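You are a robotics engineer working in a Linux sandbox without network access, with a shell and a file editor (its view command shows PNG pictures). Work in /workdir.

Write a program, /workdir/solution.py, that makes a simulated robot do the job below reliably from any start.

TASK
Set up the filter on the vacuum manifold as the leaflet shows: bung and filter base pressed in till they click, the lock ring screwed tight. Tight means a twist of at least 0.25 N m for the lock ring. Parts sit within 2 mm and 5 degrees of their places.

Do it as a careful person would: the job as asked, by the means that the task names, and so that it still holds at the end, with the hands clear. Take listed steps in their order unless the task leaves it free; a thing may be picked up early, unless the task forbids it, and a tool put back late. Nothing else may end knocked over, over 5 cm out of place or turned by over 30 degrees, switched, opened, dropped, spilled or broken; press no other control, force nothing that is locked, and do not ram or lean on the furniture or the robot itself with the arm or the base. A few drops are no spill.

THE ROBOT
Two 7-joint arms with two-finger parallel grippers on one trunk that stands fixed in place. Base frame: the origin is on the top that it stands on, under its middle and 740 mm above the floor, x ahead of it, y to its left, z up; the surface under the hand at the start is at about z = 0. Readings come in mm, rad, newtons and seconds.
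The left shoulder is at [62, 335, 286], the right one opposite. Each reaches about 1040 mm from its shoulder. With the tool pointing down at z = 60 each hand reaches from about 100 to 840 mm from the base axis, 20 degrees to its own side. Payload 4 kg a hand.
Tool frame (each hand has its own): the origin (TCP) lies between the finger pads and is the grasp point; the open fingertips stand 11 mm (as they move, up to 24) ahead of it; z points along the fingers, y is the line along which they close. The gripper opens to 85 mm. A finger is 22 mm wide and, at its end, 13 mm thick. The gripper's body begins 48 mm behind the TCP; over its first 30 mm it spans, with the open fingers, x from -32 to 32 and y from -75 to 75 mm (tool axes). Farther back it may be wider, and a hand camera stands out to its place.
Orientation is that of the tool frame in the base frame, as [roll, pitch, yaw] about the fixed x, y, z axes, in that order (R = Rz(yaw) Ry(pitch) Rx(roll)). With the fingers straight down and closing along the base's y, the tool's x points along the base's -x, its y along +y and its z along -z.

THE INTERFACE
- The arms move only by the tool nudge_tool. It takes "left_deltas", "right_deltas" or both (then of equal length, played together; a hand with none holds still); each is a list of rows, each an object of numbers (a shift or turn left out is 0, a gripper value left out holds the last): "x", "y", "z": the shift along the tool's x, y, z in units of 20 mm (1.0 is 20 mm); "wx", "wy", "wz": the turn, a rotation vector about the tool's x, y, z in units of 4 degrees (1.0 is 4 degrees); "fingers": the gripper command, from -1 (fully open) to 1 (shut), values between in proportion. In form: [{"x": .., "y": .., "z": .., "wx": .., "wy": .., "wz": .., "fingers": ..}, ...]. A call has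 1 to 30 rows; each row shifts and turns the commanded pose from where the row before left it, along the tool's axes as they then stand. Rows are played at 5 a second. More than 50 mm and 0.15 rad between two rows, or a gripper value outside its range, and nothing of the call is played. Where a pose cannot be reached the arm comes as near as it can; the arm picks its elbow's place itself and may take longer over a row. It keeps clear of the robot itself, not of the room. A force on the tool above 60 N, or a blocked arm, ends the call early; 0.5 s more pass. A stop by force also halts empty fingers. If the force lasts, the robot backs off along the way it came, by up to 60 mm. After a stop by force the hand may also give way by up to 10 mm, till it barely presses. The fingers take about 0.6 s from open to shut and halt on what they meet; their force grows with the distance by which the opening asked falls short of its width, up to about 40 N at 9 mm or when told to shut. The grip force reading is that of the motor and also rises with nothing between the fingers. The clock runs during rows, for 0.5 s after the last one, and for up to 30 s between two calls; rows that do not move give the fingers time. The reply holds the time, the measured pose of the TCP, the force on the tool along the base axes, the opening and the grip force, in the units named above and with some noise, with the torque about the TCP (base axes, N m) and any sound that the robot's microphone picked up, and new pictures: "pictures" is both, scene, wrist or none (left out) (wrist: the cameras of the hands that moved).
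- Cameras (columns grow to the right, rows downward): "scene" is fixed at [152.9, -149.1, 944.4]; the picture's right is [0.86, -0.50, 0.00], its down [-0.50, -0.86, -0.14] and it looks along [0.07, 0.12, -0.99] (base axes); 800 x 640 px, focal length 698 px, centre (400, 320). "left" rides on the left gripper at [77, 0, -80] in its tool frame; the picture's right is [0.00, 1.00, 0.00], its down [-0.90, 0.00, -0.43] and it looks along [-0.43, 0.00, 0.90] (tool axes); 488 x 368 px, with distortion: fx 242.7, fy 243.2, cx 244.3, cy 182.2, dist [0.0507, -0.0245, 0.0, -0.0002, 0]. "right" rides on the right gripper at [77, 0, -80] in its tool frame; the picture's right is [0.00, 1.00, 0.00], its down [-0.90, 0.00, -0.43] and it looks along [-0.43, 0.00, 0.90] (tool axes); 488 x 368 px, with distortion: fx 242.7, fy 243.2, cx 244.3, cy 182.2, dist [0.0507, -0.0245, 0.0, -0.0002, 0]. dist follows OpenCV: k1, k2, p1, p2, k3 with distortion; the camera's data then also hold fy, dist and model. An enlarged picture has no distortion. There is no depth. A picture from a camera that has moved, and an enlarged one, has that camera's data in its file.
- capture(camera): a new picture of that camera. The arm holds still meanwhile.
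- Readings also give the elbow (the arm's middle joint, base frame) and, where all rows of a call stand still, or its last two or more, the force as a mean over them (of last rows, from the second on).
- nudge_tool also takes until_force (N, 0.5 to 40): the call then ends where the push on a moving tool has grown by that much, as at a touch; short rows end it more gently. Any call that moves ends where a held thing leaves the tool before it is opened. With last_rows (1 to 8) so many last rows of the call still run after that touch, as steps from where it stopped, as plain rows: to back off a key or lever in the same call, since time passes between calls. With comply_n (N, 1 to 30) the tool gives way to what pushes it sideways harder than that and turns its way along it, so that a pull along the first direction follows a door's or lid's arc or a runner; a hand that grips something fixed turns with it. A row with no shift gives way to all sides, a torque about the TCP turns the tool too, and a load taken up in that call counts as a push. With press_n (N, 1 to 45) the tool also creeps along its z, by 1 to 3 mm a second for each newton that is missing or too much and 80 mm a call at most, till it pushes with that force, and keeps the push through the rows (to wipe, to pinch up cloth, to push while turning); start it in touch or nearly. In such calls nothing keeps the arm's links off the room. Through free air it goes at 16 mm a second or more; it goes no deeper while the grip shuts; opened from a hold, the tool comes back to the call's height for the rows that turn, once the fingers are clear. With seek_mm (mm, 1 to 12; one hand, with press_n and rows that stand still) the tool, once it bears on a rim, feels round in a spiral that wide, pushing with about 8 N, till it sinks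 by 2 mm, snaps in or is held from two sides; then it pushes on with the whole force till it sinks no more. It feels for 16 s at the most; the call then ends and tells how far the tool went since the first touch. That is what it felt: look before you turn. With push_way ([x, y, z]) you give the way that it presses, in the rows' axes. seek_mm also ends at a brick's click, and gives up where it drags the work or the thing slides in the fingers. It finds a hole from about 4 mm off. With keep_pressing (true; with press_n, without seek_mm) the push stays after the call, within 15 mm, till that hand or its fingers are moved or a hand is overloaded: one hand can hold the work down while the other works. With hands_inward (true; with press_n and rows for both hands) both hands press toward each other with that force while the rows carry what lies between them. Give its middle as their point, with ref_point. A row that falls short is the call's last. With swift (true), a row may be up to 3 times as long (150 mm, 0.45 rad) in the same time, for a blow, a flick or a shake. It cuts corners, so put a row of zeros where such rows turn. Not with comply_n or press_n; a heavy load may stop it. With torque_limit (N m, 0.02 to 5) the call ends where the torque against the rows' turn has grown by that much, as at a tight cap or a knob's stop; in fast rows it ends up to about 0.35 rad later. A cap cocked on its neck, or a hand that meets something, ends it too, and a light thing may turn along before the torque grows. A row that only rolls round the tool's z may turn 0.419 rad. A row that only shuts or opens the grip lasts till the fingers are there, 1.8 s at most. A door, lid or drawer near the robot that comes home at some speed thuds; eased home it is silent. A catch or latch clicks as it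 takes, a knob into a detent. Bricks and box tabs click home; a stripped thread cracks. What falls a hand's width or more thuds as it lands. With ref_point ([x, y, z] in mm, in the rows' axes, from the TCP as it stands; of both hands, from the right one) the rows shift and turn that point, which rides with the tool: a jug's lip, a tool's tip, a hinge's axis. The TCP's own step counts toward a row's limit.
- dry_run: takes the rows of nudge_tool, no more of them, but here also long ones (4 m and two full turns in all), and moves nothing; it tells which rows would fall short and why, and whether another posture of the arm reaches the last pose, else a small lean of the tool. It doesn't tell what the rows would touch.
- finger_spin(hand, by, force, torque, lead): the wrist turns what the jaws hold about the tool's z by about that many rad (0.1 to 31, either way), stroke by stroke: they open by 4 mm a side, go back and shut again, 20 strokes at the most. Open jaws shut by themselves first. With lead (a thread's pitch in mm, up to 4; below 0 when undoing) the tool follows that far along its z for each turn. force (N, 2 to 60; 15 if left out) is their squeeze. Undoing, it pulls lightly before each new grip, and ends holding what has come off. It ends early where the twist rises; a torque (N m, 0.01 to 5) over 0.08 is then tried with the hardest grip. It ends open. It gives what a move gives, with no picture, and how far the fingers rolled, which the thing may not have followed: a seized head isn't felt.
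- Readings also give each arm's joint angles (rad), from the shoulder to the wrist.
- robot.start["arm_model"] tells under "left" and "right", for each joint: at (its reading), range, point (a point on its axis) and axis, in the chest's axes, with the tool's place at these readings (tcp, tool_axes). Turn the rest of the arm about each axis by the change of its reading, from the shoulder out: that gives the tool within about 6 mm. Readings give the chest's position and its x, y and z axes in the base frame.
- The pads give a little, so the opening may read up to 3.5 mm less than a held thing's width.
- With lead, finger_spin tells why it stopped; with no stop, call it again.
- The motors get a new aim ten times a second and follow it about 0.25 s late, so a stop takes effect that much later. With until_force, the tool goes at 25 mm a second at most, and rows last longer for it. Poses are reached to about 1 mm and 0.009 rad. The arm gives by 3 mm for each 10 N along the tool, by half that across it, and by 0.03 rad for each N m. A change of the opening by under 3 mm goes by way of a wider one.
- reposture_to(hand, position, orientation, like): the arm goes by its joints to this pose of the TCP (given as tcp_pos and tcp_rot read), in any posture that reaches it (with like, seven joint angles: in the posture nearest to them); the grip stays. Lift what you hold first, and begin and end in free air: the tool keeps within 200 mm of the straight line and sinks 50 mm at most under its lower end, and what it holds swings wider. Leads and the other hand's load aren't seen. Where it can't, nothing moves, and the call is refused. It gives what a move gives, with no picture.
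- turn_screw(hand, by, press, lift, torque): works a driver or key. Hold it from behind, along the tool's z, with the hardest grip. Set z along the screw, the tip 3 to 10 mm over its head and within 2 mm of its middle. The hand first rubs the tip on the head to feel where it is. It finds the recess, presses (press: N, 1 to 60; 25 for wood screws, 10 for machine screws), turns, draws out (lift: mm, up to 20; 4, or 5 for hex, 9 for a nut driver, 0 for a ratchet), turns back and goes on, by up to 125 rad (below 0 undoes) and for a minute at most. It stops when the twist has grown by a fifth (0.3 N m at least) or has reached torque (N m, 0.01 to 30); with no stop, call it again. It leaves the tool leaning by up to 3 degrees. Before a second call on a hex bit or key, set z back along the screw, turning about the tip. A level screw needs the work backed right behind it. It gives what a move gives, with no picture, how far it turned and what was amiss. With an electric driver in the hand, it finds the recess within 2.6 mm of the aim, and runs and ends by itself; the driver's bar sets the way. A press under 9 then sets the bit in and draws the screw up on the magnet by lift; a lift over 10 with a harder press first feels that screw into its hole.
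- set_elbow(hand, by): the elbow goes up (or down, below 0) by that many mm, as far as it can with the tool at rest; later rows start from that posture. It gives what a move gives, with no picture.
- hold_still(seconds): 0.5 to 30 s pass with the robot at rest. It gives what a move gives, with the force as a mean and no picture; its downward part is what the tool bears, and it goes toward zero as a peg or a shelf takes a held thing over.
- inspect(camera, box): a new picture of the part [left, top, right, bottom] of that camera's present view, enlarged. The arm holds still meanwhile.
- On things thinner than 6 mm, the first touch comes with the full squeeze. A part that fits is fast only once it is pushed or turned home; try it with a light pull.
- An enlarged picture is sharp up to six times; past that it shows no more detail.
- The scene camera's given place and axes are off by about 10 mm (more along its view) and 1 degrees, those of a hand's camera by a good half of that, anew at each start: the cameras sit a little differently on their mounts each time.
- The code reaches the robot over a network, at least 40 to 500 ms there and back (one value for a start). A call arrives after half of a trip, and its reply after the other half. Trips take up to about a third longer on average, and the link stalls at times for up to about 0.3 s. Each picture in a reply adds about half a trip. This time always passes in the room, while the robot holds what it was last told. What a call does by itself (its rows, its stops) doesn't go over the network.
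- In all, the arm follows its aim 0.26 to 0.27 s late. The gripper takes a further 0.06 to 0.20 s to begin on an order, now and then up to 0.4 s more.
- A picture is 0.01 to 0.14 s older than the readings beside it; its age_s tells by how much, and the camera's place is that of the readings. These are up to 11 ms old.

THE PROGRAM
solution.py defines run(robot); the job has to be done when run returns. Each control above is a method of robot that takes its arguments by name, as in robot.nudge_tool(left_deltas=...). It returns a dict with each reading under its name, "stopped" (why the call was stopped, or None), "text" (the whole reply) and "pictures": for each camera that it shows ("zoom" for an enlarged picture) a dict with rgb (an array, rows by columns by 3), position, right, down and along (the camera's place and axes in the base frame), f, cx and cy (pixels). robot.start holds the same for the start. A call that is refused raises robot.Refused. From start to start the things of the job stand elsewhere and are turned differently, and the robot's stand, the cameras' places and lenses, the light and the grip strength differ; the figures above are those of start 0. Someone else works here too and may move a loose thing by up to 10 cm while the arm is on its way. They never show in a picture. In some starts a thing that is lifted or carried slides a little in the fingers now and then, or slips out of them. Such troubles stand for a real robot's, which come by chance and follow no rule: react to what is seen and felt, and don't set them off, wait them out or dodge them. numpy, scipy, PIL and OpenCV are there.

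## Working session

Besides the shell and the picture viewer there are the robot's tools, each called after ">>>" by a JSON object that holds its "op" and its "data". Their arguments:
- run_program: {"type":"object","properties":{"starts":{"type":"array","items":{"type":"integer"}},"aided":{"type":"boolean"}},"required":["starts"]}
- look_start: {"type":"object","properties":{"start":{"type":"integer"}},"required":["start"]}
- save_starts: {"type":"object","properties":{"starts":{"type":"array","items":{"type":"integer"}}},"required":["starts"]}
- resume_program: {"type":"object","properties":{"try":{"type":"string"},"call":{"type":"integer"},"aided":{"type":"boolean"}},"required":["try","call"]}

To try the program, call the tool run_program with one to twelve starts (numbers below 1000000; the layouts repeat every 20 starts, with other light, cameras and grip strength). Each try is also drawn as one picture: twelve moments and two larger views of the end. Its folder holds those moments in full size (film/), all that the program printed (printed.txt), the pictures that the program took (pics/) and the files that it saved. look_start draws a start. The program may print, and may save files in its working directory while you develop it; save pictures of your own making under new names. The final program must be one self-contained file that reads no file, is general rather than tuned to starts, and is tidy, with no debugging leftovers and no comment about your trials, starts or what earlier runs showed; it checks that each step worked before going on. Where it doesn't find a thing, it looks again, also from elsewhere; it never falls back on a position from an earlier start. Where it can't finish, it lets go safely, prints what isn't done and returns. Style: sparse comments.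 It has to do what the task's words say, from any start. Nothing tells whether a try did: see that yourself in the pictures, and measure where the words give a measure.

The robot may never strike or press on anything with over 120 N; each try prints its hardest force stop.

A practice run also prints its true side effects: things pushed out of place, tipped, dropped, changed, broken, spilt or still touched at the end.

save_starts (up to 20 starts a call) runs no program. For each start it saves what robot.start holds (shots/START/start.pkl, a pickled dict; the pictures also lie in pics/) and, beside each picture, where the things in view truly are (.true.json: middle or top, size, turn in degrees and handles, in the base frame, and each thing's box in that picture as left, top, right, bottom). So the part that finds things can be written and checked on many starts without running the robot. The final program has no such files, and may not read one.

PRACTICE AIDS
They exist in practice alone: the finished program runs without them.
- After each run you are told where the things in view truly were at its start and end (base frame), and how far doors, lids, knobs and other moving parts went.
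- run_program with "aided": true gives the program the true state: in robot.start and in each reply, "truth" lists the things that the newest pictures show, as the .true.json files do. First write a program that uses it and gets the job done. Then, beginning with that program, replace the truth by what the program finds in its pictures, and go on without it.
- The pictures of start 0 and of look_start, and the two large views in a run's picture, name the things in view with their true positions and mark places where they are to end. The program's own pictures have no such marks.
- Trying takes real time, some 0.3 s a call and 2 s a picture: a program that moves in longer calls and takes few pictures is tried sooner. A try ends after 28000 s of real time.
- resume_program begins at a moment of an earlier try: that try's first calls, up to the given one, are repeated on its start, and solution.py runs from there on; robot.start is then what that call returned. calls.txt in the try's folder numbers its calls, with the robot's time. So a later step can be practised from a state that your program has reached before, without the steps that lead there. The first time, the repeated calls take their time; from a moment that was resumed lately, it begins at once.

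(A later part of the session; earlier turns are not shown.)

```bash
cd /workdir && for r in runs/053_* runs/052_*; do echo "== $r"; grep -n "heard:" $r/log.txt | sed -E "s/.*\[([0-9]+) ([0-9]+s)[^]]*\].*(heard: [a-z, ]+).*/\1 \3/" | tr '\n' ';'; echo; grep "sink push" $r/log.txt | head -4 | cut -c1-130; done
```

```text
== runs/053_start200
57 heard: snap;88 heard: snap, pop;400 heard: snap;
[60 188s cpu78]   sink push 9.0 at [350.  -30.6  90.4] over 4.3 F [0.18 1.79 9.16] foot-axis [ 0.3   0.05 47.77] 0.0s
[95 268s cpu96]   sink push 9.9 at [348.7 -30.3 126.3] over 5.1 F [-0.69  1.79  9.08] foot-axis [ 0.43 -0.31 54.59] 0.1s
[123 326s cpu107]   sink push 5.7 at [351.  -29.8 149.7] over 2.1 F [-1.12 -1.01  5.4 ] foot-axis [  0.31   0.59 125.06] 0.0s
[155 399s cpu130]   sink push 4.7 at [348.7 -29.7 211.6] over 1.8 F [0.11 0.72 4.33] foot-axis [ -0.79   0.33 126.31] 0.0s
== runs/053_start202
57 heard: snap;94 heard: snap, pop;413 heard: snap;
[64 188s cpu76]   sink push 8.8 at [349.9 -30.4  91. ] over 3.4 F [-0.34  0.93  8.28] foot-axis [ 0.05  0.73 46.86] 0.1s
[108 280s cpu95]   sink push 8.8 at [350.4 -30.4 125.6] over 4.2 F [-0.56  0.09  8.32] foot-axis [ 0.26 -0.39 53.68] 0.1s
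[137 340s cpu108]   sink push 5.7 at [349.9 -30.  149.7] over 1.7 F [-0.09 -0.33  5.28] foot-axis [ -0.08   0.19 124.66] 0.0s
[170 416s cpu129]   sink push 4.6 at [350.  -30.6 211.7] over 1.5 F [-0.58 -0.78  4.09] foot-axis [  0.24  -0.71 125.96] 0.0s
== runs/053_start203
58 heard: snap;99 heard: snap;131 heard: pop;412 heard: snap;
[67 189s cpu78]   sink push 9.0 at [350.   69.8  90. ] over 4.2 F [-1.44 -2.68  8.69] foot-axis [-0.36  0.05 47.66] 0.1s
[102 266s cpu94]   sink push 8.1 at [349.9  69.9 126.1] over 4.6 F [0.83 2.26 7.16] foot-axis [-0.12 -0.16 54.08] 0.1s
[132 324s cpu105]   sink push 5.2 at [351.3  70.3 149.7] over 1.6 F [ 0.09 -0.13  4.99] foot-axis [  0.71  -0.05 124.65] 0.0s
[164 390s cpu125]   sink push 3.5 at [349.4  69.9 210.9] over 1.3 F [ 0.94 -0.12  2.89] foot-axis [ -0.44   0.14 125.78] 0.0s
== runs/053_start204
69 heard: snap;104 heard: snap, pop;417 heard: snap;
[73 236s cpu81]   sink push 9.2 at [300.2 119.7  90.4] over 3.8 F [ 0.09 -1.57  9.05] foot-axis [-0.07 -0.38 47.25] 0.1s
[108 328s cpu98]   sink push 8.3 at [299.5 119.  126. ] over 4.6 F [-0.65 -0.44  7.49] foot-axis [-0.07 -0.1  54.11] 0.0s
[139 406s cpu113]   sink push 4.8 at [300.1 120.4 149.6] over 1.1 F [-0.12 -0.28  4.47] foot-axis [ -0.31   0.09 124.14] 0.0s
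[171 497s cpu139]   sink push 3.5 at [300.1 118.5 213.9] over 1.2 F [-0.18  0.15  2.86] foot-axis [ -0.13   0.07 125.72] 0.0s
== runs/053_start205
156 heard: snap;256 heard: thud;589 heard: snap;
[73 251s cpu113]   sink push 8.6 at [297.3  84.6  89.4] over 2.5 F [-0.67  0.98  8.08] foot-axis [ 0.02 -0.67 46.  ] 0.0s
[92 287s cpu116]   sink push 8.5 at [297.2  85.   89. ] over 2.1 F [-0.7   2.73  8.01] foot-axis [-0.04 -0.18 45.6 ] 0.1s
[105 312s cpu116]   sink push 9.5 at [297.   85.2  88.8] over 1.9 F [-1.25  3.04  9.01] foot-axis [-0.12 -0.1  45.4 ] 0.1s
[127 405s cpu215]   sink push 3.8 at [437.9  95.9  31.7] over 6.3 F [ 0.24 -0.75  2.82] foot-axis [125.53 -15.76  23.76] 0.0s
== runs/053_start207
55 heard: snap;108 heard: snap, pop;421 heard: snap;
[71 214s cpu88]   sink push 9.3 at [350.   69.9  90.7] over 4.2 F [ 0.08 -0.56  9.29] foot-axis [-0.22  0.2  47.7 ] 0.1s
[112 300s cpu105]   sink push 9.1 at [349.7  69.9 126.4] over 4.8 F [-0.82 -0.01  8.13] foot-axis [-0.09  0.58 54.32] 0.1s
[142 365s cpu119]   sink push 5.2 at [349.5  69.8 149.6] over 1.9 F [-0.57  0.68  4.96] foot-axis [ -0.26   0.29 124.95] 0.0s
[176 441s cpu141]   sink push 5.0 at [351.7  69.8 210.3] over 1.6 F [-0.45 -0.5   4.5 ] foot-axis [  1.1    0.28 126.14] 0.0s
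== runs/053_start209
59 heard: snap;100 heard: snap, pop;438 heard: snap;
[71 202s cpu77]   sink push 8.8 at [349.9 -30.9  90.7] over 4.9 F [-0.31 -0.39  8.62] foot-axis [-0.06  0.26 48.39] 0.1s
[106 280s cpu94]   sink push 9.1 at [350.2 -30.9 126. ] over 5.3 F [-1.65 -1.72  8.11] foot-axis [-0.36 -0.43 54.8 ] 0.1s
[136 346s cpu108]   sink push 5.0 at [349.2 -30.7 149.8] over 2.3 F [ 0.45 -0.44  4.86] foot-axis [ -0.65  -0.59 125.26] 0.0s
[179 470s cpu152]   sink push 3.7 at [350.8 -30.4 212. ] over 1.5 F [ 0.17 -0.38  2.67] foot-axis [  0.73  -0.43 125.99] 0.0s
== runs/053_start210
60 heard: snap;93 heard: snap, pop;416 heard: snap;
[63 202s cpu81]   sink push 8.3 at [350.   69.2  90.7] over 3.8 F [-0.52  1.39  7.99] foot-axis [-0.31 -0.08 47.32] 0.1s
[96 279s cpu98]   sink push 9.0 at [350.6  69.8 125.5] over 4.5 F [-0.99  1.06  7.98] foot-axis [ 0.38 -0.07 54.01] 0.1s
[129 352s cpu111]   sink push 5.2 at [351.6  69.9 149.6] over 1.2 F [-0.77  0.8   4.78] foot-axis [  0.45  -0.35 124.22] 0.0s
[158 421s cpu132]   sink push 3.6 at [349.9  69.7 215.7] over 5.1 F [-0.13 -0.59  2.71] foot-axis [ -0.3    0.03 129.65] 0.0s
== runs/053_start211
58 heard: snap;105 heard: snap, pop;420 heard: snap;
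[66 204s cpu75]   sink push 9.5 at [349.9 -30.2  91.2] over 3.7 F [ 0.81 -1.17  9.24] foot-axis [-0.45  0.32 47.24] 0.1s
[110 355s cpu129]   sink push 9.0 at [360.7 -38.2 116.8] over 4.8 F [-0.6  -0.56  8.05] foot-axis [ 0.28  0.5  54.37] 0.1s
[141 424s cpu141]   sink push 4.9 at [351.4 -31.1 149.7] over 1.0 F [-0.71  0.96  4.52] foot-axis [  0.45  -0.28 124.02] 0.0s
[174 499s cpu158]   sink push 5.7 at [350.1 -30.4 211.5] over 1.4 F [-0.14 -0.58  5.03] foot-axis [ -0.17  -0.17 125.95] 0.0s
== runs/053_start213
53 heard: snap;138 heard: snap, pop;481 heard: snap;
[72 198s cpu77]   sink push 9.9 at [350.1  70.3  91.3] over 4.4 F [-0.14 -0.93  9.84] foot-axis [-0.02 -0.45 47.92] 0.1s
[103 356s cpu221]   sink push 3.0 at [ 511.7 -250.4   37.9] over 5.7 F [-0.01  0.12  2.02] foot-axis [ 123.22 -290.37   23.1 ] 0.0
[142 433s cpu231]   sink push 8.2 at [338.9  75.4 116.5] over 5.0 F [-0.66 -1.09  7.33] foot-axis [ 0.38  0.6  54.57] 0.1s
[190 541s cpu252]   sink push 4.0 at [350.6  70.  149.6] over 0.7 F [-0.98 -0.24  3.43] foot-axis [  0.44   0.1  123.7 ] 0.0s
== runs/053_start215
60 heard: snap;94 heard: snap, pop;405 heard: snap;
[63 187s cpu77]   sink push 8.9 at [350.1 -29.9  91.1] over 3.7 F [-0.7   0.81  8.62] foot-axis [ 0.31  0.69 47.24] 0.0s
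[98 268s cpu97]   sink push 8.8 at [350.  -30.3 126.1] over 4.3 F [-0.5   0.09  8.  ] foot-axis [ 0.02 -0.28 53.83] 0.1s
[126 328s cpu109]   sink push 0.3 at [351.4 -29.9 150.7] over -0.2 F [-0.07 -0.31 -0.33] foot-axis [  0.41   0.13 122.82] 0.0s
[158 405s cpu133]   sink push 5.4 at [350.9 -30.  210.4] over 1.2 F [-0.1  -0.57  4.74] foot-axis [  0.53   0.43 125.74] 0.0s
== runs/053_start217
59 heard: snap;95 heard: snap, pop;411 heard: snap;
[64 204s cpu89]   sink push 9.0 at [350.   69.7  91.3] over 4.0 F [-1.34  0.03  8.67] foot-axis [ 0.03  0.66 47.54] 0.0s
[98 277s cpu105]   sink push 8.6 at [350.   70.  126.3] over 4.5 F [-0.56 -0.11  7.55] foot-axis [ 0.2  -0.22 53.96] 0.1s
[127 335s cpu118]   sink push 4.9 at [350.9  70.5 149.5] over 2.0 F [-0.69 -1.    4.47] foot-axis [  0.91   0.61 125.01] 0.0s
[160 405s cpu139]   sink push 5.5 at [349.3  69.2 211.6] over 1.2 F [-0.13  0.02  4.86] foot-axis [ -0.51  -0.89 125.69] 0.0s
== runs/052_start161
53 heard: snap;95 heard: snap, pop;409 heard: snap;
[61 196s cpu81]   sink push 9.6 at [350.1  70.2  90.8] over 4.6 F [-0.09 -0.12  9.41] foot-axis [ 0.23  0.03 48.09] 0.1s
[100 290s cpu102]   sink push 9.1 at [349.6  69.5 126.8] over 5.2 F [0.   0.21 8.21] foot-axis [ 0.06  0.09 54.74] 0.1s
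[128 360s cpu120]   sink push 5.5 at [350.4  69.8 149.6] over 2.6 F [-0.72  1.12  5.01] foot-axis [  0.61   0.17 125.56] 0.0s
[161 435s cpu142]   sink push 5.9 at [350.3  69.4 211. ] over 1.7 F [0.47 0.77 5.24] foot-axis [  0.85  -0.41 126.17] 0.0s
== runs/052_start165
58 heard: snap;115 heard: snap, pop;447 heard: snap;
[62 198s cpu78]   sink push 8.4 at [297.2  85.4  90.1] over 4.7 F [-0.68  0.26  8.33] foot-axis [ 0.    0.25 48.21] 0.1s
[83 293s cpu229]   sink push 3.6 at [439.6  97.6  31.5] over 6.6 F [-0.13 -0.41  2.56] foot-axis [125.99 -15.15  24.05] 0.0s
[119 378s cpu247]   sink push 9.6 at [290.3  74.5 120.9] over 4.7 F [-0.16  0.97  8.96] foot-axis [-1.03 -0.62 54.21] 0.1s
[147 442s cpu261]   sink push 5.8 at [295.2  85.  149.8] over 2.1 F [-0.86  0.77  5.64] foot-axis [ -0.21   0.27 125.06] 0.0s
== runs/052_start166
57 heard: snap;91 heard: snap, pop;410 heard: snap;
[60 198s cpu83]   sink push 8.6 at [250.1 -30.2  91.2] over 4.2 F [-0.95 -0.98  8.13] foot-axis [-0.09  0.29 47.7 ] 0.0s
[94 283s cpu106]   sink push 10.2 at [250.4 -29.9 125.8] over 4.8 F [-0.51 -0.89  9.38] foot-axis [ 0.22  0.9  54.32] 0.1s
[125 369s cpu138]   sink push 5.5 at [249.8 -30.  149.5] over 2.0 F [0.04 0.49 5.1 ] foot-axis [  0.47   0.23 125.01] 0.0s
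[156 447s cpu163]   sink push 5.4 at [250.9 -29.7 211.3] over 1.6 F [-0.53 -0.24  5.02] foot-axis [  0.87   0.71 126.09] 0.0s
== runs/052_start168
57 heard: snap;112 heard: snap, pop;443 heard: snap;
[67 205s cpu80]   sink push 9.9 at [350.1  69.9  90.5] over 4.1 F [-0.49 -0.33  9.71] foot-axis [-0.15  0.16 47.57] 0.1s
[117 373s cpu147]   sink push 8.2 at [357.8  81.9 118.5] over 5.1 F [0.05 1.08 7.5 ] foot-axis [-0.36 -1.27 54.69] 0.1s
[148 446s cpu166]   sink push 5.2 at [349.4  70.1 149.5] over 1.6 F [-0.58 -0.79  4.88] foot-axis [ -0.44   0.03 124.57] 0.0s
[198 630s cpu337]   sink push 5.4 at [349.7  70.5 210.8] over 1.7 F [-0.24 -0.16  4.6 ] foot-axis [  0.43  -0.34 126.17] 0.0s
== runs/052_start172
56 heard: snap;77 heard: thud;141 heard: snap, pop;515 heard: snap;
[60 195s cpu76]   sink push 8.8 at [350.  -30.1  90.7] over 5.1 F [-1.85  2.14  8.82] foot-axis [ 0.73 -0.61 48.57] 0.1s
[101 381s cpu387]   sink push 3.7 at [186.8 -38.6  39.5] over 5.6 F [ 0.75 -0.6   2.73] foot-axis [-184.79  -60.52   22.89] 0.0s
[149 494s cpu411]   sink push 9.0 at [354.6 -41.9 117.1] over 4.6 F [-0.86 -2.92  8.22] foot-axis [-0.59  0.41 54.17] 0.1s
[181 567s cpu426]   sink push 4.6 at [349.  -29.6 149.6] over 0.7 F [0.19 0.35 4.35] foot-axis [ -0.4    0.49 123.72] 0.0s
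== runs/052_start173
83 heard: snap;124 heard: snap, pop;459 heard: snap;
[91 300s cpu146]   sink push 8.1 at [350.3  69.8  90.4] over 5.2 F [-0.6  -0.66  8.05] foot-axis [ 0.6   0.27 48.74] 0.1s
[129 415s cpu196]   sink push 10.0 at [352.2  68.2 130.2] over 5.9 F [0.11 1.21 9.01] foot-axis [ 0.8  -0.43 55.38] 0.1s
[182 544s cpu239]   sink push 3.6 at [348.9  71.6 150.8] over 0.4 F [-0.12  0.46  3.12] foot-axis [  0.05   0.55 123.41] 0.0s
[214 617s cpu263]   sink push 5.1 at [350.1  70.5 211.6] over 2.3 F [-0.49  0.67  4.64] foot-axis [  0.1    0.48 126.84] 0.0s
== runs/052_start174
53 heard: snap;91 heard: snap;158 heard: pop;400 heard: snap;
[61 203s cpu103]   sink push 8.9 at [349.9  69.2  90.4] over 4.6 F [-0.09  0.66  8.88] foot-axis [ 0.03 -0.13 48.05] 0.1s
[95 293s cpu131]   sink push 9.1 at [349.5  70.1 140.8] over 4.8 F [ 0.12 -0.37  8.08] foot-axis [ 0.23  0.01 54.35] 0.1s
[126 366s cpu152]   sink push 4.3 at [350.4  70.6 149.7] over 1.5 F [0.46 0.58 4.11] foot-axis [  0.31   0.78 124.45] 0.0s
[158 462s cpu228]   sink push 4.5 at [350.1  70.1 212.1] over 1.7 F [-0.62 -0.72  4.12] foot-axis [ -0.38  -0.02 126.16] 0.0s
== runs/052_start176
55 heard: snap;94 heard: snap, pop;404 heard: snap;
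[64 226s cpu110]   sink push 9.7 at [350.3  70.   90.4] over 4.5 F [-0.85 -0.42  9.48] foot-axis [-0.09  0.32 48.  ] 0.1s
[97 335s cpu198]   sink push 8.5 at [350.5  69.8 125.9] over 5.0 F [0.   1.9  7.77] foot-axis [ 0.51  0.06 54.45] 0.1s
[126 406s cpu213]   sink push 3.6 at [350.7  69.7 149.9] over 1.8 F [0.98 0.47 3.43] foot-axis [  0.47  -0.21 124.81] 0.0s
[157 483s cpu234]   sink push 5.8 at [349.4  70.  211.6] over 1.7 F [-0.42  0.34  5.2 ] foot-axis [ -0.99  -0.37 126.15] 0.0s
== runs/052_start178
54 heard: snap;96 heard: snap, pop;405 heard: snap;
[62 233s cpu123]   sink push 9.7 at [350.   67.9  92.8] over 4.4 F [-0.66 -1.38  9.49] foot-axis [ 0.27  0.53 47.87] 0.1s
[99 327s cpu147]   sink push 9.2 at [350.4  69.7 126.9] over 5.0 F [-0.9   1.41  8.19] foot-axis [ 0.44 -0.25 54.53] 0.1s
[129 394s cpu163]   sink push 4.9 at [350.6  70.7 149.6] over 2.0 F [-0.12 -0.85  4.4 ] foot-axis [ -0.08   0.75 125.  ] 0.0s
[161 471s cpu186]   sink push 5.3 at [351.7  69.9 211.9] over 1.5 F [-0.02 -0.42  4.41] foot-axis [  1.22   1.16 125.96] 0.0s
== runs/052_start179
64 heard: snap;101 heard: snap, pop;456 heard: snap;
[72 210s cpu86]   sink push 9.8 at [300.1  19.8  89. ] over 4.3 F [ 1.12 -1.08  9.37] foot-axis [-0.14 -0.15 47.82] 0.1s
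[104 287s cpu109]   sink push 8.4 at [299.3  20.3 124.7] over 5.0 F [-1.8  -1.43  7.37] foot-axis [-0.31  0.08 54.52] 0.1s
[138 357s cpu125]   sink push 3.7 at [300.3  19.6 149.8] over 1.1 F [-1.64 -0.45  3.02] foot-axis [  0.8   -0.29 124.06] 0.0s
[173 436s cpu151]   sink push 5.3 at [301.1  20.9 211.5] over 1.5 F [-0.92  0.4   5.02] foot-axis [ -0.18   1.02 125.99] 0.0s
== runs/052_start185
57 heard: snap;112 heard: snap, pop;445 heard: snap;
[60 200s cpu83]   sink push 8.4 at [296.8  84.7  90.9] over 4.3 F [-0.77  0.67  8.09] foot-axis [ 0.14  0.1  47.77] 0.0s
[80 297s cpu240]   sink push 2.0 at [337.7 296.9  31.7] over 7.2 F [-0.2  0.1  1.2] foot-axis [ 24.39 184.1   24.63] 0.0s
[118 393s cpu263]   sink push 9.2 at [287.9  76.  121.1] over 5.6 F [-0.85  0.78  8.43] foot-axis [-1.19 -1.08 55.14] 0.1s
[147 464s cpu281]   sink push 5.2 at [298.3  84.9 149.5] over 1.6 F [-0.24  0.36  5.24] foot-axis [  0.     0.31 124.64] 0.0s
== runs/052_start193
53 heard: snap;91 heard: snap, pop;414 heard: snap;
[64 200s cpu79]   sink push 9.7 at [349.9  70.   91.3] over 4.7 F [-0.98 -1.06  9.74] foot-axis [ 0.18  0.46 48.24] 0.1s
[98 285s cpu101]   sink push 8.8 at [351.7  69.  141.9] over 4.9 F [0.38 0.42 7.77] foot-axis [ 0.39 -0.96 54.35] 0.1s
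[127 350s cpu117]   sink push 5.3 at [351.3  70.2 149.5] over 2.0 F [-0.51 -0.83  4.75] foot-axis [  1.02   0.11 124.96] 0.0s
[159 425s cpu138]   sink push 5.5 at [350.2  69.8 211.7] over 1.1 F [-0.33  0.07  5.01] foot-axis [ -0.27  -0.18 125.58] 0.0s
```

```bash
cd /workdir && cat src/b_things.py | sed -n 60,141p; grep -n "latch_sounds" -A8 src/c_view.py src/d_arm.py | head -40; cat lg.sh; ls runs/053_start205 | head -20
```

```text
    def in_sight(self, points, eye):
        if not self.solid.any():
            return np.ones(len(points), bool)
        x, y, z = np.float32(points.T[..., None] + unit(eye - points).T[..., None] * np.arange(1, 45) ** 1.5 / 3) * 10
        return ~cv2.remap(self.solid, cv2.magnitude(x, y), z + 20, cv2.INTER_NEAREST).any(1)

    def outline(self, T, eye):
        """Points on the edges that the eye sees, their directions, and points on the painted faces."""
        eye = carried(np.linalg.inv(T), eye)
        points, ways, faces, lines = [], [], [self.painted], list(self.edges)
        for (r, z), (r1, z1) in zip(self.profile, np.roll(self.profile, -1, 0)):
            a = np.linspace(0, 2 * np.pi, int(2 * np.pi * r / self.spacing), endpoint=False)
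            out = np.column_stack([np.cos(a), np.sin(a), 0 * a])
            points.append(out * r + UP * z)
            ways.append(out[:, [1, 0, 2]] * (-1, 1, 0))
            # White shows as such only where the light falls on it.
            lit = (unit(out * (z1 - z) - UP * (r1 - r)) @ T[2, :3] > 0.2) | (self.paint != "white")
            rings = 0 if len(self.painted) else int((np.hypot(r1 - r, z1 - z) + 5.5) / 8)
            for s in (np.arange(rings) + 0.5) / rings:
                faces.append(out[lit][::2] * (r + s * (r1 - r)) + UP * (z + s * (z1 - z)))
            if z1 - z > 3:
                cosine = (r + (eye[2] - z) * (r1 - r) / (z1 - z)) / max(np.hypot(*eye[:2]), 1e-6)
                for side in (-1, 1) if abs(cosine) < 1 else ():
                    a = np.arctan2(eye[1], eye[0]) + side * np.arccos(cosine)
                    out = np.array([np.cos(a), np.sin(a), 0])
                    lines.append((out * r + UP * z, out * r1 + UP * z1))
        for a, b in lines:
            count = max(1, int(np.linalg.norm(b - a) / self.spacing))
            points.append(a + (b - a) * ((np.arange(count) + 0.5) / count)[:, None])
            ways.append(np.tile(unit(b - a), (count, 1)))
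        points, ways, faces = np.vstack(points), np.vstack(ways), np.vstack(faces)
        seen = self.in_sight(points, eye)
        return carried(T, points[seen]), ways[seen] @ T[:3, :3].T, carried(T, faces[self.in_sight(faces, eye)])


PORT_TOP = 66.0
PORT = [(16.95, PORT_TOP), (14.2, PORT_TOP)]
SUPPORTS = (-59, 51)
# The manifold's y points to the wall behind it. Other work takes up the bench on either side.
SURROUNDINGS = [Block((-2000, 385, -100), (2000, 2000, 2000)), Block((560, -2000, -100), (2000, 2000, 270), soft=True),
                *(Block((-2000, y, -100), (x, 2000, z), soft=True)
                  for x, y, z in ((-330, -135, 66), (-277, -25, 108), (-330, 45, 140), (-450, 160, 270)))]
SHAPES = {
    "manifold": Shape("pale", PORT, sum((frame(x, x + 8, -30, 30, 54) for x in SUPPORTS), frame(-79, 79, -44, 44, 6)),
                      painted=grid((-36, -36, 6), (36, 36, 6), 18), turns=range(-180, 0, 4), spacing=5,
                      blocks=[Block((-79, -44, 0), (79, 44, 6)), Block((-100, -13, 0), (100, 13, 48)),
                              *(Block((x, -30, 0), (x + 8, 30, 54)) for x in SUPPORTS), *SURROUNDINGS]),
    "leaflet": Shape("pale", (), [frame(0, 57.5, -210, 210, 0, 100)[k] for k in (0, 2, 3)],
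                     painted=grid((6, -190, 10), (6, 190, 10), 20),
                     bare=grid((-12, -190, 0), (-12, 190, 0), 20), turns=range(-90, 91, 3), spacing=8,
                     blocks=[Block((0, -210, -100), (150, 210, 306), T=pose((0, 0, 0), leaning(0, 30)))]),
    "stand": Shape("white", (), frame(-65.5, 65.5, -30.5, 30.5, 30), painted=grid((-60, -24, 30), (60, 24, 30), 24),
                   blocks=[Block((-65, -30, 0), (65, 30, 32))], turns=range(0, 180, 4), spacing=5),
    "port": Shape("pale", PORT, spacing=1.2),
    "bung": Shape("red", [(12, 0), (13.5, 3), (13.5, 18), (16.95, 18), (16.95, 30), (6.5, 30), (5.3, 28.8), (5.3, 0)],
                  tilts=(0, 180, 77), spacing=2),
    "base": Shape("white", [(5, 0), (5, 22), (23.45, 36), (23.45, 72), (17.1, 72), (16.5, 68), (2.85, 68), (2.85, 0)],
                  tilts=(0, 180, 90)),
    "disc": Shape("yellow", [(15.9, 0.8), (15.9, 7), (15.2, 8), (0, 8), (0, 0.8)], tilts=(0, 90), spacing=2),
    "funnel": Shape("glass", [(23.3, 0.3), (23.3, 4), (19.55, 4), (19.55, 85), (16.5, 85), (16.5, 1.2)],
                    tilts=(0, 180, 92.6), spacing=3),
    "ring": Shape("blue", [(28.7, 0), (28.7, 21), (20.2, 21), (20.2, 15), (24.2, 15), (24.2, 0)], tilts=(0, 180, 90)),
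}

# seat: the height of its foot when put on. entry: how far it goes down after meeting the part below.
# hidden: how much of it is then out of sight. waists: where the fingertips hold it when it stands upright, lies,
# or is upside down. widths: what the opening may then read. drop: how far short of its seat the hand has to stop.
Part = namedtuple("Part", "seat entry hidden waists widths drop clicks", defaults=(0, False))
PARTS = {
    "bung": Part(48, 18, 18, (22.5, 24, 6), (23, 37), clicks=True),
    "base": Part(54, 24, 24, (52, 55, 45), (43, 50), clicks=True),
    "disc": Part(122, 4, 4, (4.8, 4, 4), (27, 35), drop=2.5),
    "funnel": Part(126, 4, 30, (65, 55, 25), (35, 43)),
    "ring": Part(124, 72, 0, (14.5, 16, 5), (52, 61), drop=9.5),
}
PLATE_TOP, STAND_TOP, POST_TOP = 6.0, 30.0, 38.0
RING_HOME, PITCH, TWIST = 115.0, 3.0, 0.38

# The table and the robot's own stand.
ROOM = [Block((-2000, -2000, -100), (2000, 2000, 0)), Block((0, 0, 0), (0, 0, 38), 52),
        Block((-100, -26, 0), (70, 26, 106)), Block((-60, 0, 0), (0, 0, 1000), 22)]
src/d_arm.py:23:    def latch_sounds(self, since):
src/d_arm.py-24-        """A latch snaps as it takes and pops as it lets go."""
src/d_arm.py-25-        return [sound for sound in self.sounds[since:] if sound in ("snap", "pop")]
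src/d_arm.py-26-
src/d_arm.py-27-    def view(self, camera, T, middle=(0, 0), half=1e4):
src/d_arm.py-28-        """A new view through the camera, which has the pose T, of the pixels round the middle."""
src/d_arm.py-29-        first = self.robot.start["pictures"][camera]
src/d_arm.py-30-        size = np.array(first["rgb"].shape[1::-1])
src/d_arm.py-31-        half = np.clip(half, size.min() / 12, size / 2)
#!/bin/bash
# lg.sh RUN from_call to_call [all]
awk -v a=$2 -v b=$3 '{n=substr($1,2)+0} n>=a && n<=b' runs/$1/log.txt | if [ -z "$4" ]; then grep -v '^\[[^]]*\]  *\(shift\|fit\|search\)'; else cat; fi | cut -c1-${W:-190}
calls.txt
film
film.png
log.txt
pics
printed.txt
solution.py
state0001.pkl
state0032.pkl
state0110.pkl
state0130.pkl
state0167.pkl
state0199.pkl
state0213.pkl
state0237.pkl
state0263.pkl
state0268.pkl
state0294.pkl
state0300.pkl
state0314.pkl
```

```bash
cd /workdir && W=200 ./lg.sh 053_start205 60 106 all | grep -v "fit\|search" | cut -c1-150; echo; W=200 ./lg.sh 053_start205 146 166 all | grep -v "fit\|search" | cut -c1-150; echo; W=200 ./lg.sh 053_start205 578 600 all | grep -v "fit\|search" | cut -c1-150
```

```text
[60 224s cpu113]   gauge bung foot [ 0.67  0.   43.39] -> [ 0.67  0.   43.39] turned 0.0
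[66 239s cpu113]      shift [  0.   0. -12.] -> [296.9  85.4  98.7] [ 0.52 -0.42 -0.23] 
[67 242s cpu113]      shift [ 0.06 -0.19 -8.3 ] -> [297.   84.8  90.7] [-0.03  0.24 -0.04] 
[68 243s cpu113]      shift [-0.  -0.  -0.7] -> [297.3  84.6  89.9] [-0.66  2.57  0.55] 
[69 245s cpu113]      shift [-0.24  0.56 -0.7 ] -> [297.2  84.7  89.7] [-0.11  0.59 -0.26] 
[70 246s cpu113]      shift [-0.   0.  -0.7] -> [297.2  84.7  89.4] [-0.1   0.43  2.22] 
[71 248s cpu113]      shift [-0.   0.  -0.7] -> [297.2  84.7  89.4] [-0.21  0.32  2.31] 
[72 250s cpu113]      shift [-0.  -0.  -0.7] -> [297.2  84.7  89.4] [-0.32  0.16  5.65] 
[73 251s cpu113]      shift [-0.15 -0.05 -0.7 ] -> [297.3  84.6  89.4] [-0.67  0.98  8.08] 
[73 251s cpu113]   sink push 8.6 at [297.3  84.6  89.4] over 2.5 F [-0.67  0.98  8.08] foot-axis [ 0.02 -0.67 46.  ] 0.0s
[76 256s cpu115]   gauge bung foot [ 0.67  0.   43.39] -> [ 0.67 -0.   43.39] turned 0.0
[82 270s cpu115]    ! ["stopped in row 12 (left hand): the force on the tool changed by as much as was asked; the commanded pose now lies on the row's
[82 270s cpu115]      shift [  0.   0. -12.] -> [297.3  85.7 101.4] [ 0.2 -1.7 -0.7] STOP
[83 272s cpu115]      shift [-0.  -0.5 -0.7] -> [297.5  85.6 101.7] [-0.17 -0.23 -0.35] 
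[84 275s cpu115]    ! ["stopped in row 10 (left hand): the force on the tool changed by as much as was asked; the commanded pose now lies on the row's
[84 275s cpu115]      shift [ -0.1   -0.14 -11.3 ] -> [297.4  85.9  93.9] [-0.1 -0.9 -1.4] STOP
[85 276s cpu115]      shift [-0.08 -0.3  -0.7 ] -> [297.5  85.8  94.3] [-0.51 -0.39 -0.38] 
[86 278s cpu115]    ! ["stopped in row 6 (left hand): the force on the tool changed by as much as was asked; the commanded pose now lies on the row's 
[86 278s cpu115]      shift [-0.18 -0.17 -3.9 ] -> [297.7  85.2  90.2] [-2.   -0.78  0.77] STOP
[87 280s cpu115]      shift [-0.56 -0.27 -0.7 ] -> [296.9  84.7  89.2] [ 0.12  0.14 -0.1 ] 
[88 281s cpu115]      shift [-0.  -0.  -0.7] -> [297.4  84.7  89.5] [-0.16  0.14  0.14] 
[89 283s cpu116]      shift [-0.  -0.  -0.7] -> [297.   85.1  89. ] [-0.17  0.28  0.64] 
[90 284s cpu116]      shift [-0.  -0.  -0.7] -> [297.2  85.   89. ] [-1.61  0.34  3.25] 
[91 286s cpu116]      shift [-0.46  0.01 -0.7 ] -> [297.2  85.   89. ] [-1.78  0.66  2.92] 
[92 287s cpu116]      shift [-0.5   0.09 -0.7 ] -> [297.2  85.   89. ] [-0.7   2.73  8.01] 
[92 287s cpu116]   sink push 8.5 at [297.2  85.   89. ] over 2.1 F [-0.7   2.73  8.01] foot-axis [-0.04 -0.18 45.6 ] 0.1s
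[96 296s cpu116]      shift [  0.   0. -12.] -> [297.4  85.4  99.2] [-0.09 -0.07 -0.18] 
[97 298s cpu116]    ! ["stopped in row 6 (left hand): the force on the tool changed by as much as was asked; the commanded pose now lies on the row's 
[97 298s cpu116]      shift [-0.  -0.  -8.8] -> [298.   84.9  94.7] [-0.4  0.7 -0.5] STOP
[98 300s cpu116]      shift [-0.12  0.1  -0.7 ] -> [298.   84.9  94.9] [-0.72  0.14 -0.17] 
[99 302s cpu116]      shift [-0.2  -0.04 -4.5 ] -> [297.8  85.1  90.4] [-1.08  0.01  0.08] 
[100 304s cpu116]      shift [-0.29 -0.07 -0.7 ] -> [297.7  85.1  90.3] [-0.8  -0.29  0.02] 
[101 305s cpu116]      shift [-0.22 -0.15 -0.7 ] -> [297.8  85.3  89.4] [-0.2  -0.23  0.2 ] 
[102 307s cpu116]      shift [-0.  -0.  -0.7] -> [297.   85.3  88.8] [0.51 0.08 2.23] 
[103 308s cpu116]      shift [ 0.  -0.  -0.7] -> [297.   85.3  88.8] [0.12 0.25 5.78] 
[104 310s cpu116]      shift [ 0.  -0.  -0.7] -> [297.   85.3  88.8] [-0.18  0.79  5.79] 
[105 312s cpu116]      shift [-0.   0.  -0.7] -> [297.   85.2  88.8] [-1.25  3.04  9.01] 
[105 312s cpu116]   sink push 9.5 at [297.   85.2  88.8] over 1.9 F [-1.25  3.04  9.01] foot-axis [-0.12 -0.1  45.4 ] 0.1s
[105 312s cpu116] let_go left
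[106 313s cpu116]      shift [-0.38  0.91  2.84] -> [297.1  85.8  89. ] [ 0.13 -1.83  0.72] 

[146 451s cpu227]   gauge base foot [38.06 -0.   53.68] -> [38.06  0.   53.68] turned 0.0
[152 464s cpu227]    ! ["stopped in row 14 (left hand): the force on the tool changed by as much as was asked; the commanded pose now lies on the row'
[152 464s cpu227]      shift [  0.   0. -12.] -> [289.6  75.1 133.4] [ 1.97 -0.32  0.23] STOP
[153 466s cpu227]      shift [ 0.55 -0.11 -0.7 ] -> [289.7  75.1 133.5] [ 0.4  -0.15 -0.85] 
[154 468s cpu227]    ! ["stopped in row 6 (left hand): the force on the tool changed by as much as was asked; the commanded pose now lies on the row's
[154 468s cpu227]      shift [  0.16  -0.07 -12.  ] -> [289.6  75.4 128.8] [ 1.9 -0.5 -1.9] STOP
[155 469s cpu227]      shift [ 0.54 -0.16 -0.7 ] -> [289.7  75.4 128.8] [ 0.5  -0.38 -0.83] 
[156 472s cpu227]    ! ['heard: snap', "stopped in row 11 (left hand): the force on the tool changed by as much as was asked; the commanded pose now l
[156 472s cpu227]      shift [  0.19  -0.13 -10.95] -> [290.9  74.6 120.9] [ 0.6  0.9 -1.2] STOP
[157 474s cpu227]      shift [ 0.21  0.19 -0.7 ] -> [291.   74.7 120.7] [-0.04  0.05 -1.03] 
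[158 475s cpu227]    ! ["stopped in row 3 (left hand): the force on the tool changed by as much as was asked; the commanded pose now lies on the row's
[158 475s cpu227]      shift [ 0.   -0.   -2.85] -> [290.7  74.8 119.8] [-0.6 -0.5  0. ] STOP
[159 476s cpu227]      shift [-0.09 -0.16 -0.7 ] -> [290.7  75.  120.4] [ 0.16 -0.77 -0.09] 
[160 478s cpu227]    ! ["stopped in row 4 (left hand): the force on the tool changed by as much as was asked; the commanded pose now lies on the row's
[160 478s cpu227]      shift [ 0.1  -0.23 -2.55] -> [290.9  74.6 119.5] [0.  0.  1.5] STOP
[161 479s cpu227]      shift [ 0.  -0.  -0.7] -> [290.9  74.6 119.5] [-0.44 -0.33  0.26] 
[162 481s cpu227]      shift [-0.  -0.  -0.7] -> [290.9  74.6 119.5] [-0.35  0.16  2.83] 
[163 482s cpu227]      shift [-0.   0.  -0.7] -> [290.9  74.6 119.5] [-0.27  0.45  5.64] 
[164 484s cpu227]      shift [-0.   0.  -0.7] -> [291.   74.5 119.5] [-0.72  0.36  7.9 ] 
[164 484s cpu227]   sink push 8.8 at [291.   74.5 119.5] over 5.1 F [-0.72  0.36  7.9 ] foot-axis [-0.05 -0.58 54.69] 0.1s
[164 484s cpu227] let_go left
[165 485s cpu227]      shift [-0.22  0.11  2.65] -> [290.4  74.7 119.5] [ 0.87 -0.15  0.53] 
[166 486s cpu227]   fingers left 59 -> 58.8 0.0 at [290.4  74.7 119.5] F [-0.04 -0.4   0.06] 0.0s

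[578 2022s cpu1256]      shift [0.   0.   3.01] -> [300.6  94.1  89.8] [-0.8  -1.03  4.45] 
[578 2022s cpu1256] back_out left
[579 2024s cpu1256]   fingers left 64 -> 64.6 0.0 at [300.6  94.1  89.7] F [-0.05 -0.13  0.11] 0.0s
[580 2027s cpu1257]   plan left [253.  97. 256.] h165 t0 way [256, 256, 256] from q [-0.76  1.16 -0.68  2.04 -0.47  0.93  2.55] 1.1s
[582 2033s cpu1258]   sits ring True [ 0.02  0.02 -0.07] tilt 0.1 1.7s
[582 2033s cpu1258] === step; stack ['bung', 'base', 'disc', 'funnel', 'ring'] ['snap', 'thud']
[582 2033s cpu1258]   plan left [400. 540. 410.] h-60 t0 way [410] from q [-0.12  0.18 -1.13  1.94  0.18  1.13  2.31] 0.4s
[583 2040s cpu1258] click_bung
[583 2040s cpu1259]   plan left [359. 149. 118.] h-134 t60 way [408, 270, 118] from q [-0.86  0.24 -0.41  1.28  0.09  1.64  1.52] 1.3s
[589 2057s cpu1259]    ! ['heard: snap']
[589 2057s cpu1259]   fingers left 0 -> 33.8 44.3 at [313.8 101.6  80.3] F [-0.29  0.62  0.06] 0.0s
[589 2057s cpu1259] back_out left
[590 2058s cpu1259]   fingers left 46 -> 46.7 0.1 at [313.9 101.6  80.3] F [-0.31  0.28  0.26] 0.0s
[591 2060s cpu1259] === step; stack ['bung', 'base', 'disc', 'funnel', 'ring'] ['snap', 'thud', 'snap']
[591 2060s cpu1260]   plan left [400. 540. 410.] h-60 t0 way [410] from q [-0.45  1.06 -0.71  1.7  -0.22  1.22  2.31] 0.3s
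```

```bash
cd /workdir && W=200 ./lg.sh 052_start185 50 62 all | grep -v "fit\|search" | cut -c1-150; echo; W=200 ./lg.sh 052_start185 102 120 all | grep -v "fit\|search" | cut -c1-150; echo;  W=200 ./lg.sh 052_start185 436 452 all | grep -v "fit\|search" | cut -c1-150; sed -n 1,60p src/d_arm.py
```

```text
[54 189s cpu83]      shift [  0.   0. -12.] -> [296.   84.5  98.6] [ 0.25  0.17 -0.18] 
[55 192s cpu83]    ! ["stopped in row 9 (left hand): the force on the tool changed by as much as was asked; the commanded pose now lies on the row's l
[55 192s cpu83]      shift [ 0.    0.   -8.47] -> [296.5  85.3  92.1] [-0.1 -0.5  1.6] STOP
[56 194s cpu83]      shift [ 0.03 -0.17 -0.7 ] -> [296.6  85.2  91.9] [ 0.24 -0.11  2.62] 
[57 195s cpu83]    ! ['heard: snap']
[57 195s cpu83]      shift [ 0.  -0.  -0.7] -> [296.8  84.7  90.9] [ 2.64 -1.4   1.37] 
[58 197s cpu83]      shift [ 0.72 -0.39 -0.7 ] -> [296.8  84.7  90.9] [2.21 0.49 3.02] 
[59 198s cpu83]      shift [ 0.61  0.08 -0.7 ] -> [296.8  84.7  90.9] [0.1  0.41 5.58] 
[60 200s cpu83]      shift [ 0.   0.  -0.7] -> [296.8  84.7  90.9] [-0.77  0.67  8.09] 
[60 200s cpu83]   sink push 8.4 at [296.8  84.7  90.9] over 4.3 F [-0.77  0.67  8.09] foot-axis [ 0.14  0.1  47.77] 0.0s
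[60 200s cpu83] let_go left
[61 202s cpu83]      shift [-0.23  0.2   2.51] -> [296.8  84.7  90.9] [ 0.15 -0.02  3.09] 
[62 203s cpu83]   fingers left 46 -> 46.2 0.1 at [296.7  84.8  89.7] F [ 0.07 -0.14  0.6 ] 0.0s

[107 372s cpu263]    ! ["stopped in row 7 (left hand): the force on the tool changed by as much as was asked; the commanded pose now lies on the row's
[107 372s cpu263]      shift [  0.   0. -12.] -> [288.5  76.9 142.3] [ 0.  -1.6  0.3] STOP
[108 374s cpu263]      shift [-0.   -0.44 -0.7 ] -> [288.8  77.2 142.3] [-1.56 -1.88  0.1 ] 
[109 375s cpu263]    ! ["stopped in row 3 (left hand): the force on the tool changed by as much as was asked; the commanded pose now lies on the row's
[109 375s cpu263]      shift [ -0.39  -0.51 -12.  ] -> [288.5  76.4 141.5] [-2.  -0.8 -1.6] STOP
[110 377s cpu263]      shift [-0.5  -0.24 -0.7 ] -> [288.5  76.3 141.7] [-0.46 -0.51 -1.1 ] 
[111 381s cpu263]      shift [ -0.12  -0.17 -12.  ] -> [288.3  76.6 129.6] [ 0.04 -0.43 -0.95] 
[112 384s cpu263]    ! ['heard: snap, pop', "stopped in row 11 (left hand): the force on the tool changed by as much as was asked; the commanded pose 
[112 384s cpu263]      shift [  0.    -0.   -10.55] -> [288.1  76.4 122.4] [ 0.7 -0.1 -0.1] STOP
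[113 385s cpu263]      shift [ 0.17 -0.07 -0.7 ] -> [288.2  75.9 121.5] [-0.25 -0.09  2.2 ] 
[114 387s cpu263]      shift [-0.  -0.  -0.7] -> [288.   76.2 121.1] [ 0.51 -1.72  2.52] 
[115 388s cpu263]      shift [ 0.12 -0.47 -0.7 ] -> [287.9  76.2 121.1] [-0.13 -0.87  3.53] 
[116 390s cpu263]      shift [-0.04 -0.26 -0.7 ] -> [287.9  76.3 121.1] [ 0.34 -0.53  3.29] 
[117 391s cpu263]      shift [ 0.08 -0.17 -0.7 ] -> [287.9  76.1 121.1] [-0.34  0.43  6.23] 
[118 393s cpu263]      shift [-0.   0.  -0.7] -> [287.9  76.  121.1] [-0.85  0.78  8.43] 
[118 393s cpu263]   sink push 9.2 at [287.9  76.  121.1] over 5.6 F [-0.85  0.78  8.43] foot-axis [-1.19 -1.08 55.14] 0.1s
[118 393s cpu263] let_go left
[119 395s cpu263]      shift [-0.26  0.23  2.77] -> [288.   76.1 121.1] [ 0.39 -0.07  1.03] 
[120 396s cpu263]   fingers left 59 -> 59.0 0.0 at [287.9  76.1 121.1] F [-0.15  0.22  0.12] 0.0s

[436 1100s cpu335]   plan left [265.  53. 257.] h-135 t0 way [257, 257, 257] from q [-0.75  1.14 -0.67  2.04 -0.49  0.94  2.56] 1.1s
[438 1105s cpu336]   sits ring True [-0.1   0.14 -0.29] tilt 0.3 2.0s
[438 1105s cpu336] === step; stack ['bung', 'base', 'disc', 'funnel', 'ring'] ['snap', 'snap', 'pop']
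[438 1105s cpu337]   plan left [400. 540. 410.] h-30 t0 way [410] from q [ 0.2   0.25 -0.89  1.84  0.21  1.15  1.19] 1.0s
[439 1112s cpu337] click_bung
[439 1112s cpu338]   plan left [359. 149. 118.] h-134 t60 way [411, 270, 118] from q [-0.62  0.2  -0.07  1.3   0.01  1.64  1.08] 1.4s
[445 1130s cpu338]    ! ['heard: snap']
[445 1130s cpu338]   fingers left 0 -> 33.5 30.9 at [313.4 102.   80. ] F [0.02 0.25 0.41] 0.0s
[445 1130s cpu338] back_out left
[446 1131s cpu338]   fingers left 46 -> 46.2 0.1 at [313.3 102.   80. ] F [0.03 0.07 0.04] 0.0s
[447 1134s cpu338] === step; stack ['bung', 'base', 'disc', 'funnel', 'ring'] ['snap', 'snap', 'pop', 'snap']
[447 1134s cpu340]   plan left [400. 540. 410.] h-60 t0 way [410] from q [-0.36  0.99 -0.54  1.72 -0.35  1.24  2.45] 1.1s


# ---------------------------------------------------------------- the arms

# With a straighter elbow (rad) the arm's model can't tell what is in reach.
LEAST_BEND = 0.3


class Link:
    """The robot's controls, with its newest readings and all that it has heard."""

    def __init__(self, robot):
        self.robot, self.reading, self.sounds = robot, dict(robot.start), []

    def call(self, control, **arguments):
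        reply = getattr(self.robot, control)(**arguments)
        self.reading.update(reply)
        for line in reply["text"].splitlines():
            if line.startswith("heard:"):
                self.sounds += line.replace(",", " ").split()[1:]
        return reply

    def latch_sounds(self, since):
        """A latch snaps as it takes and pops as it lets go."""
        return [sound for sound in self.sounds[since:] if sound in ("snap", "pop")]

    def view(self, camera, T, middle=(0, 0), half=1e4):
        """A new view through the camera, which has the pose T, of the pixels round the middle."""
        first = self.robot.start["pictures"][camera]
        size = np.array(first["rgb"].shape[1::-1])
        half = np.clip(half, size.min() / 12, size / 2)
        middle = np.clip(middle, half, size - half)
        box = np.rint([*(middle - half), *(middle + half)]).astype(int).tolist()
        return View(self.call("inspect", camera=camera, box=box)["pictures"]["zoom"], T, cast_of(first))


def hand_balls(opening):
    """The gripper, its camera and the wrist as balls (x, y, z, radius) in the tool frame."""
    tip, half = np.interp(opening, (0, 47, 70, 85), (24, 22, 17, 11)), opening / 2
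    sides = [(x, half + 6.5, tip - back, 7) for x in (-5, 5) for back in (7, 20)]
    sides += [(0, half + 13, tip - 42, 14), (0, 49 + opening / 7, -42, 15)]
    sides += [(0, 25, -45, 19), (0, 40, -72, 23), (57, 26, -152, 30)]
    middle = [(0, 0, -80, 32), (83, 0, -100, 25), (-36, 0, -102, 24), (0, 0, -112, 40)]
    middle += [(0, 0, z, 46) for z in (-155, -205, -255, -309)]
    return np.array(middle + [(x, s * y, z, r) for x, y, z, r in sides for s in (-1, 1)], float)


def balls_at(T, balls):
    return np.column_stack([carried(T, balls[:, :3]), balls[:, 3]])


class Arm:
    def __init__(self, link, side):
        self.link, self.side, self.outward = link, side, 1 if side == "left" else -1
        start = link.robot.start
        model, chest = start["arm_model"][side], pose(start["chest position"], np.transpose(start["chest axes"]))
        self.rest, self.ranges = np.array(model["at"]), np.array(model["range"], float)
        self.ranges[3, 0] = LEAST_BEND
        self.points, self.axes = carried(chest, np.array(model["point"])), unit(model["axis"] @ chest[:3, :3].T)
        self.tool = chest @ pose(model["tcp"], Rotation.from_matrix(np.transpose(model["tool_axes"])).as_matrix())
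```

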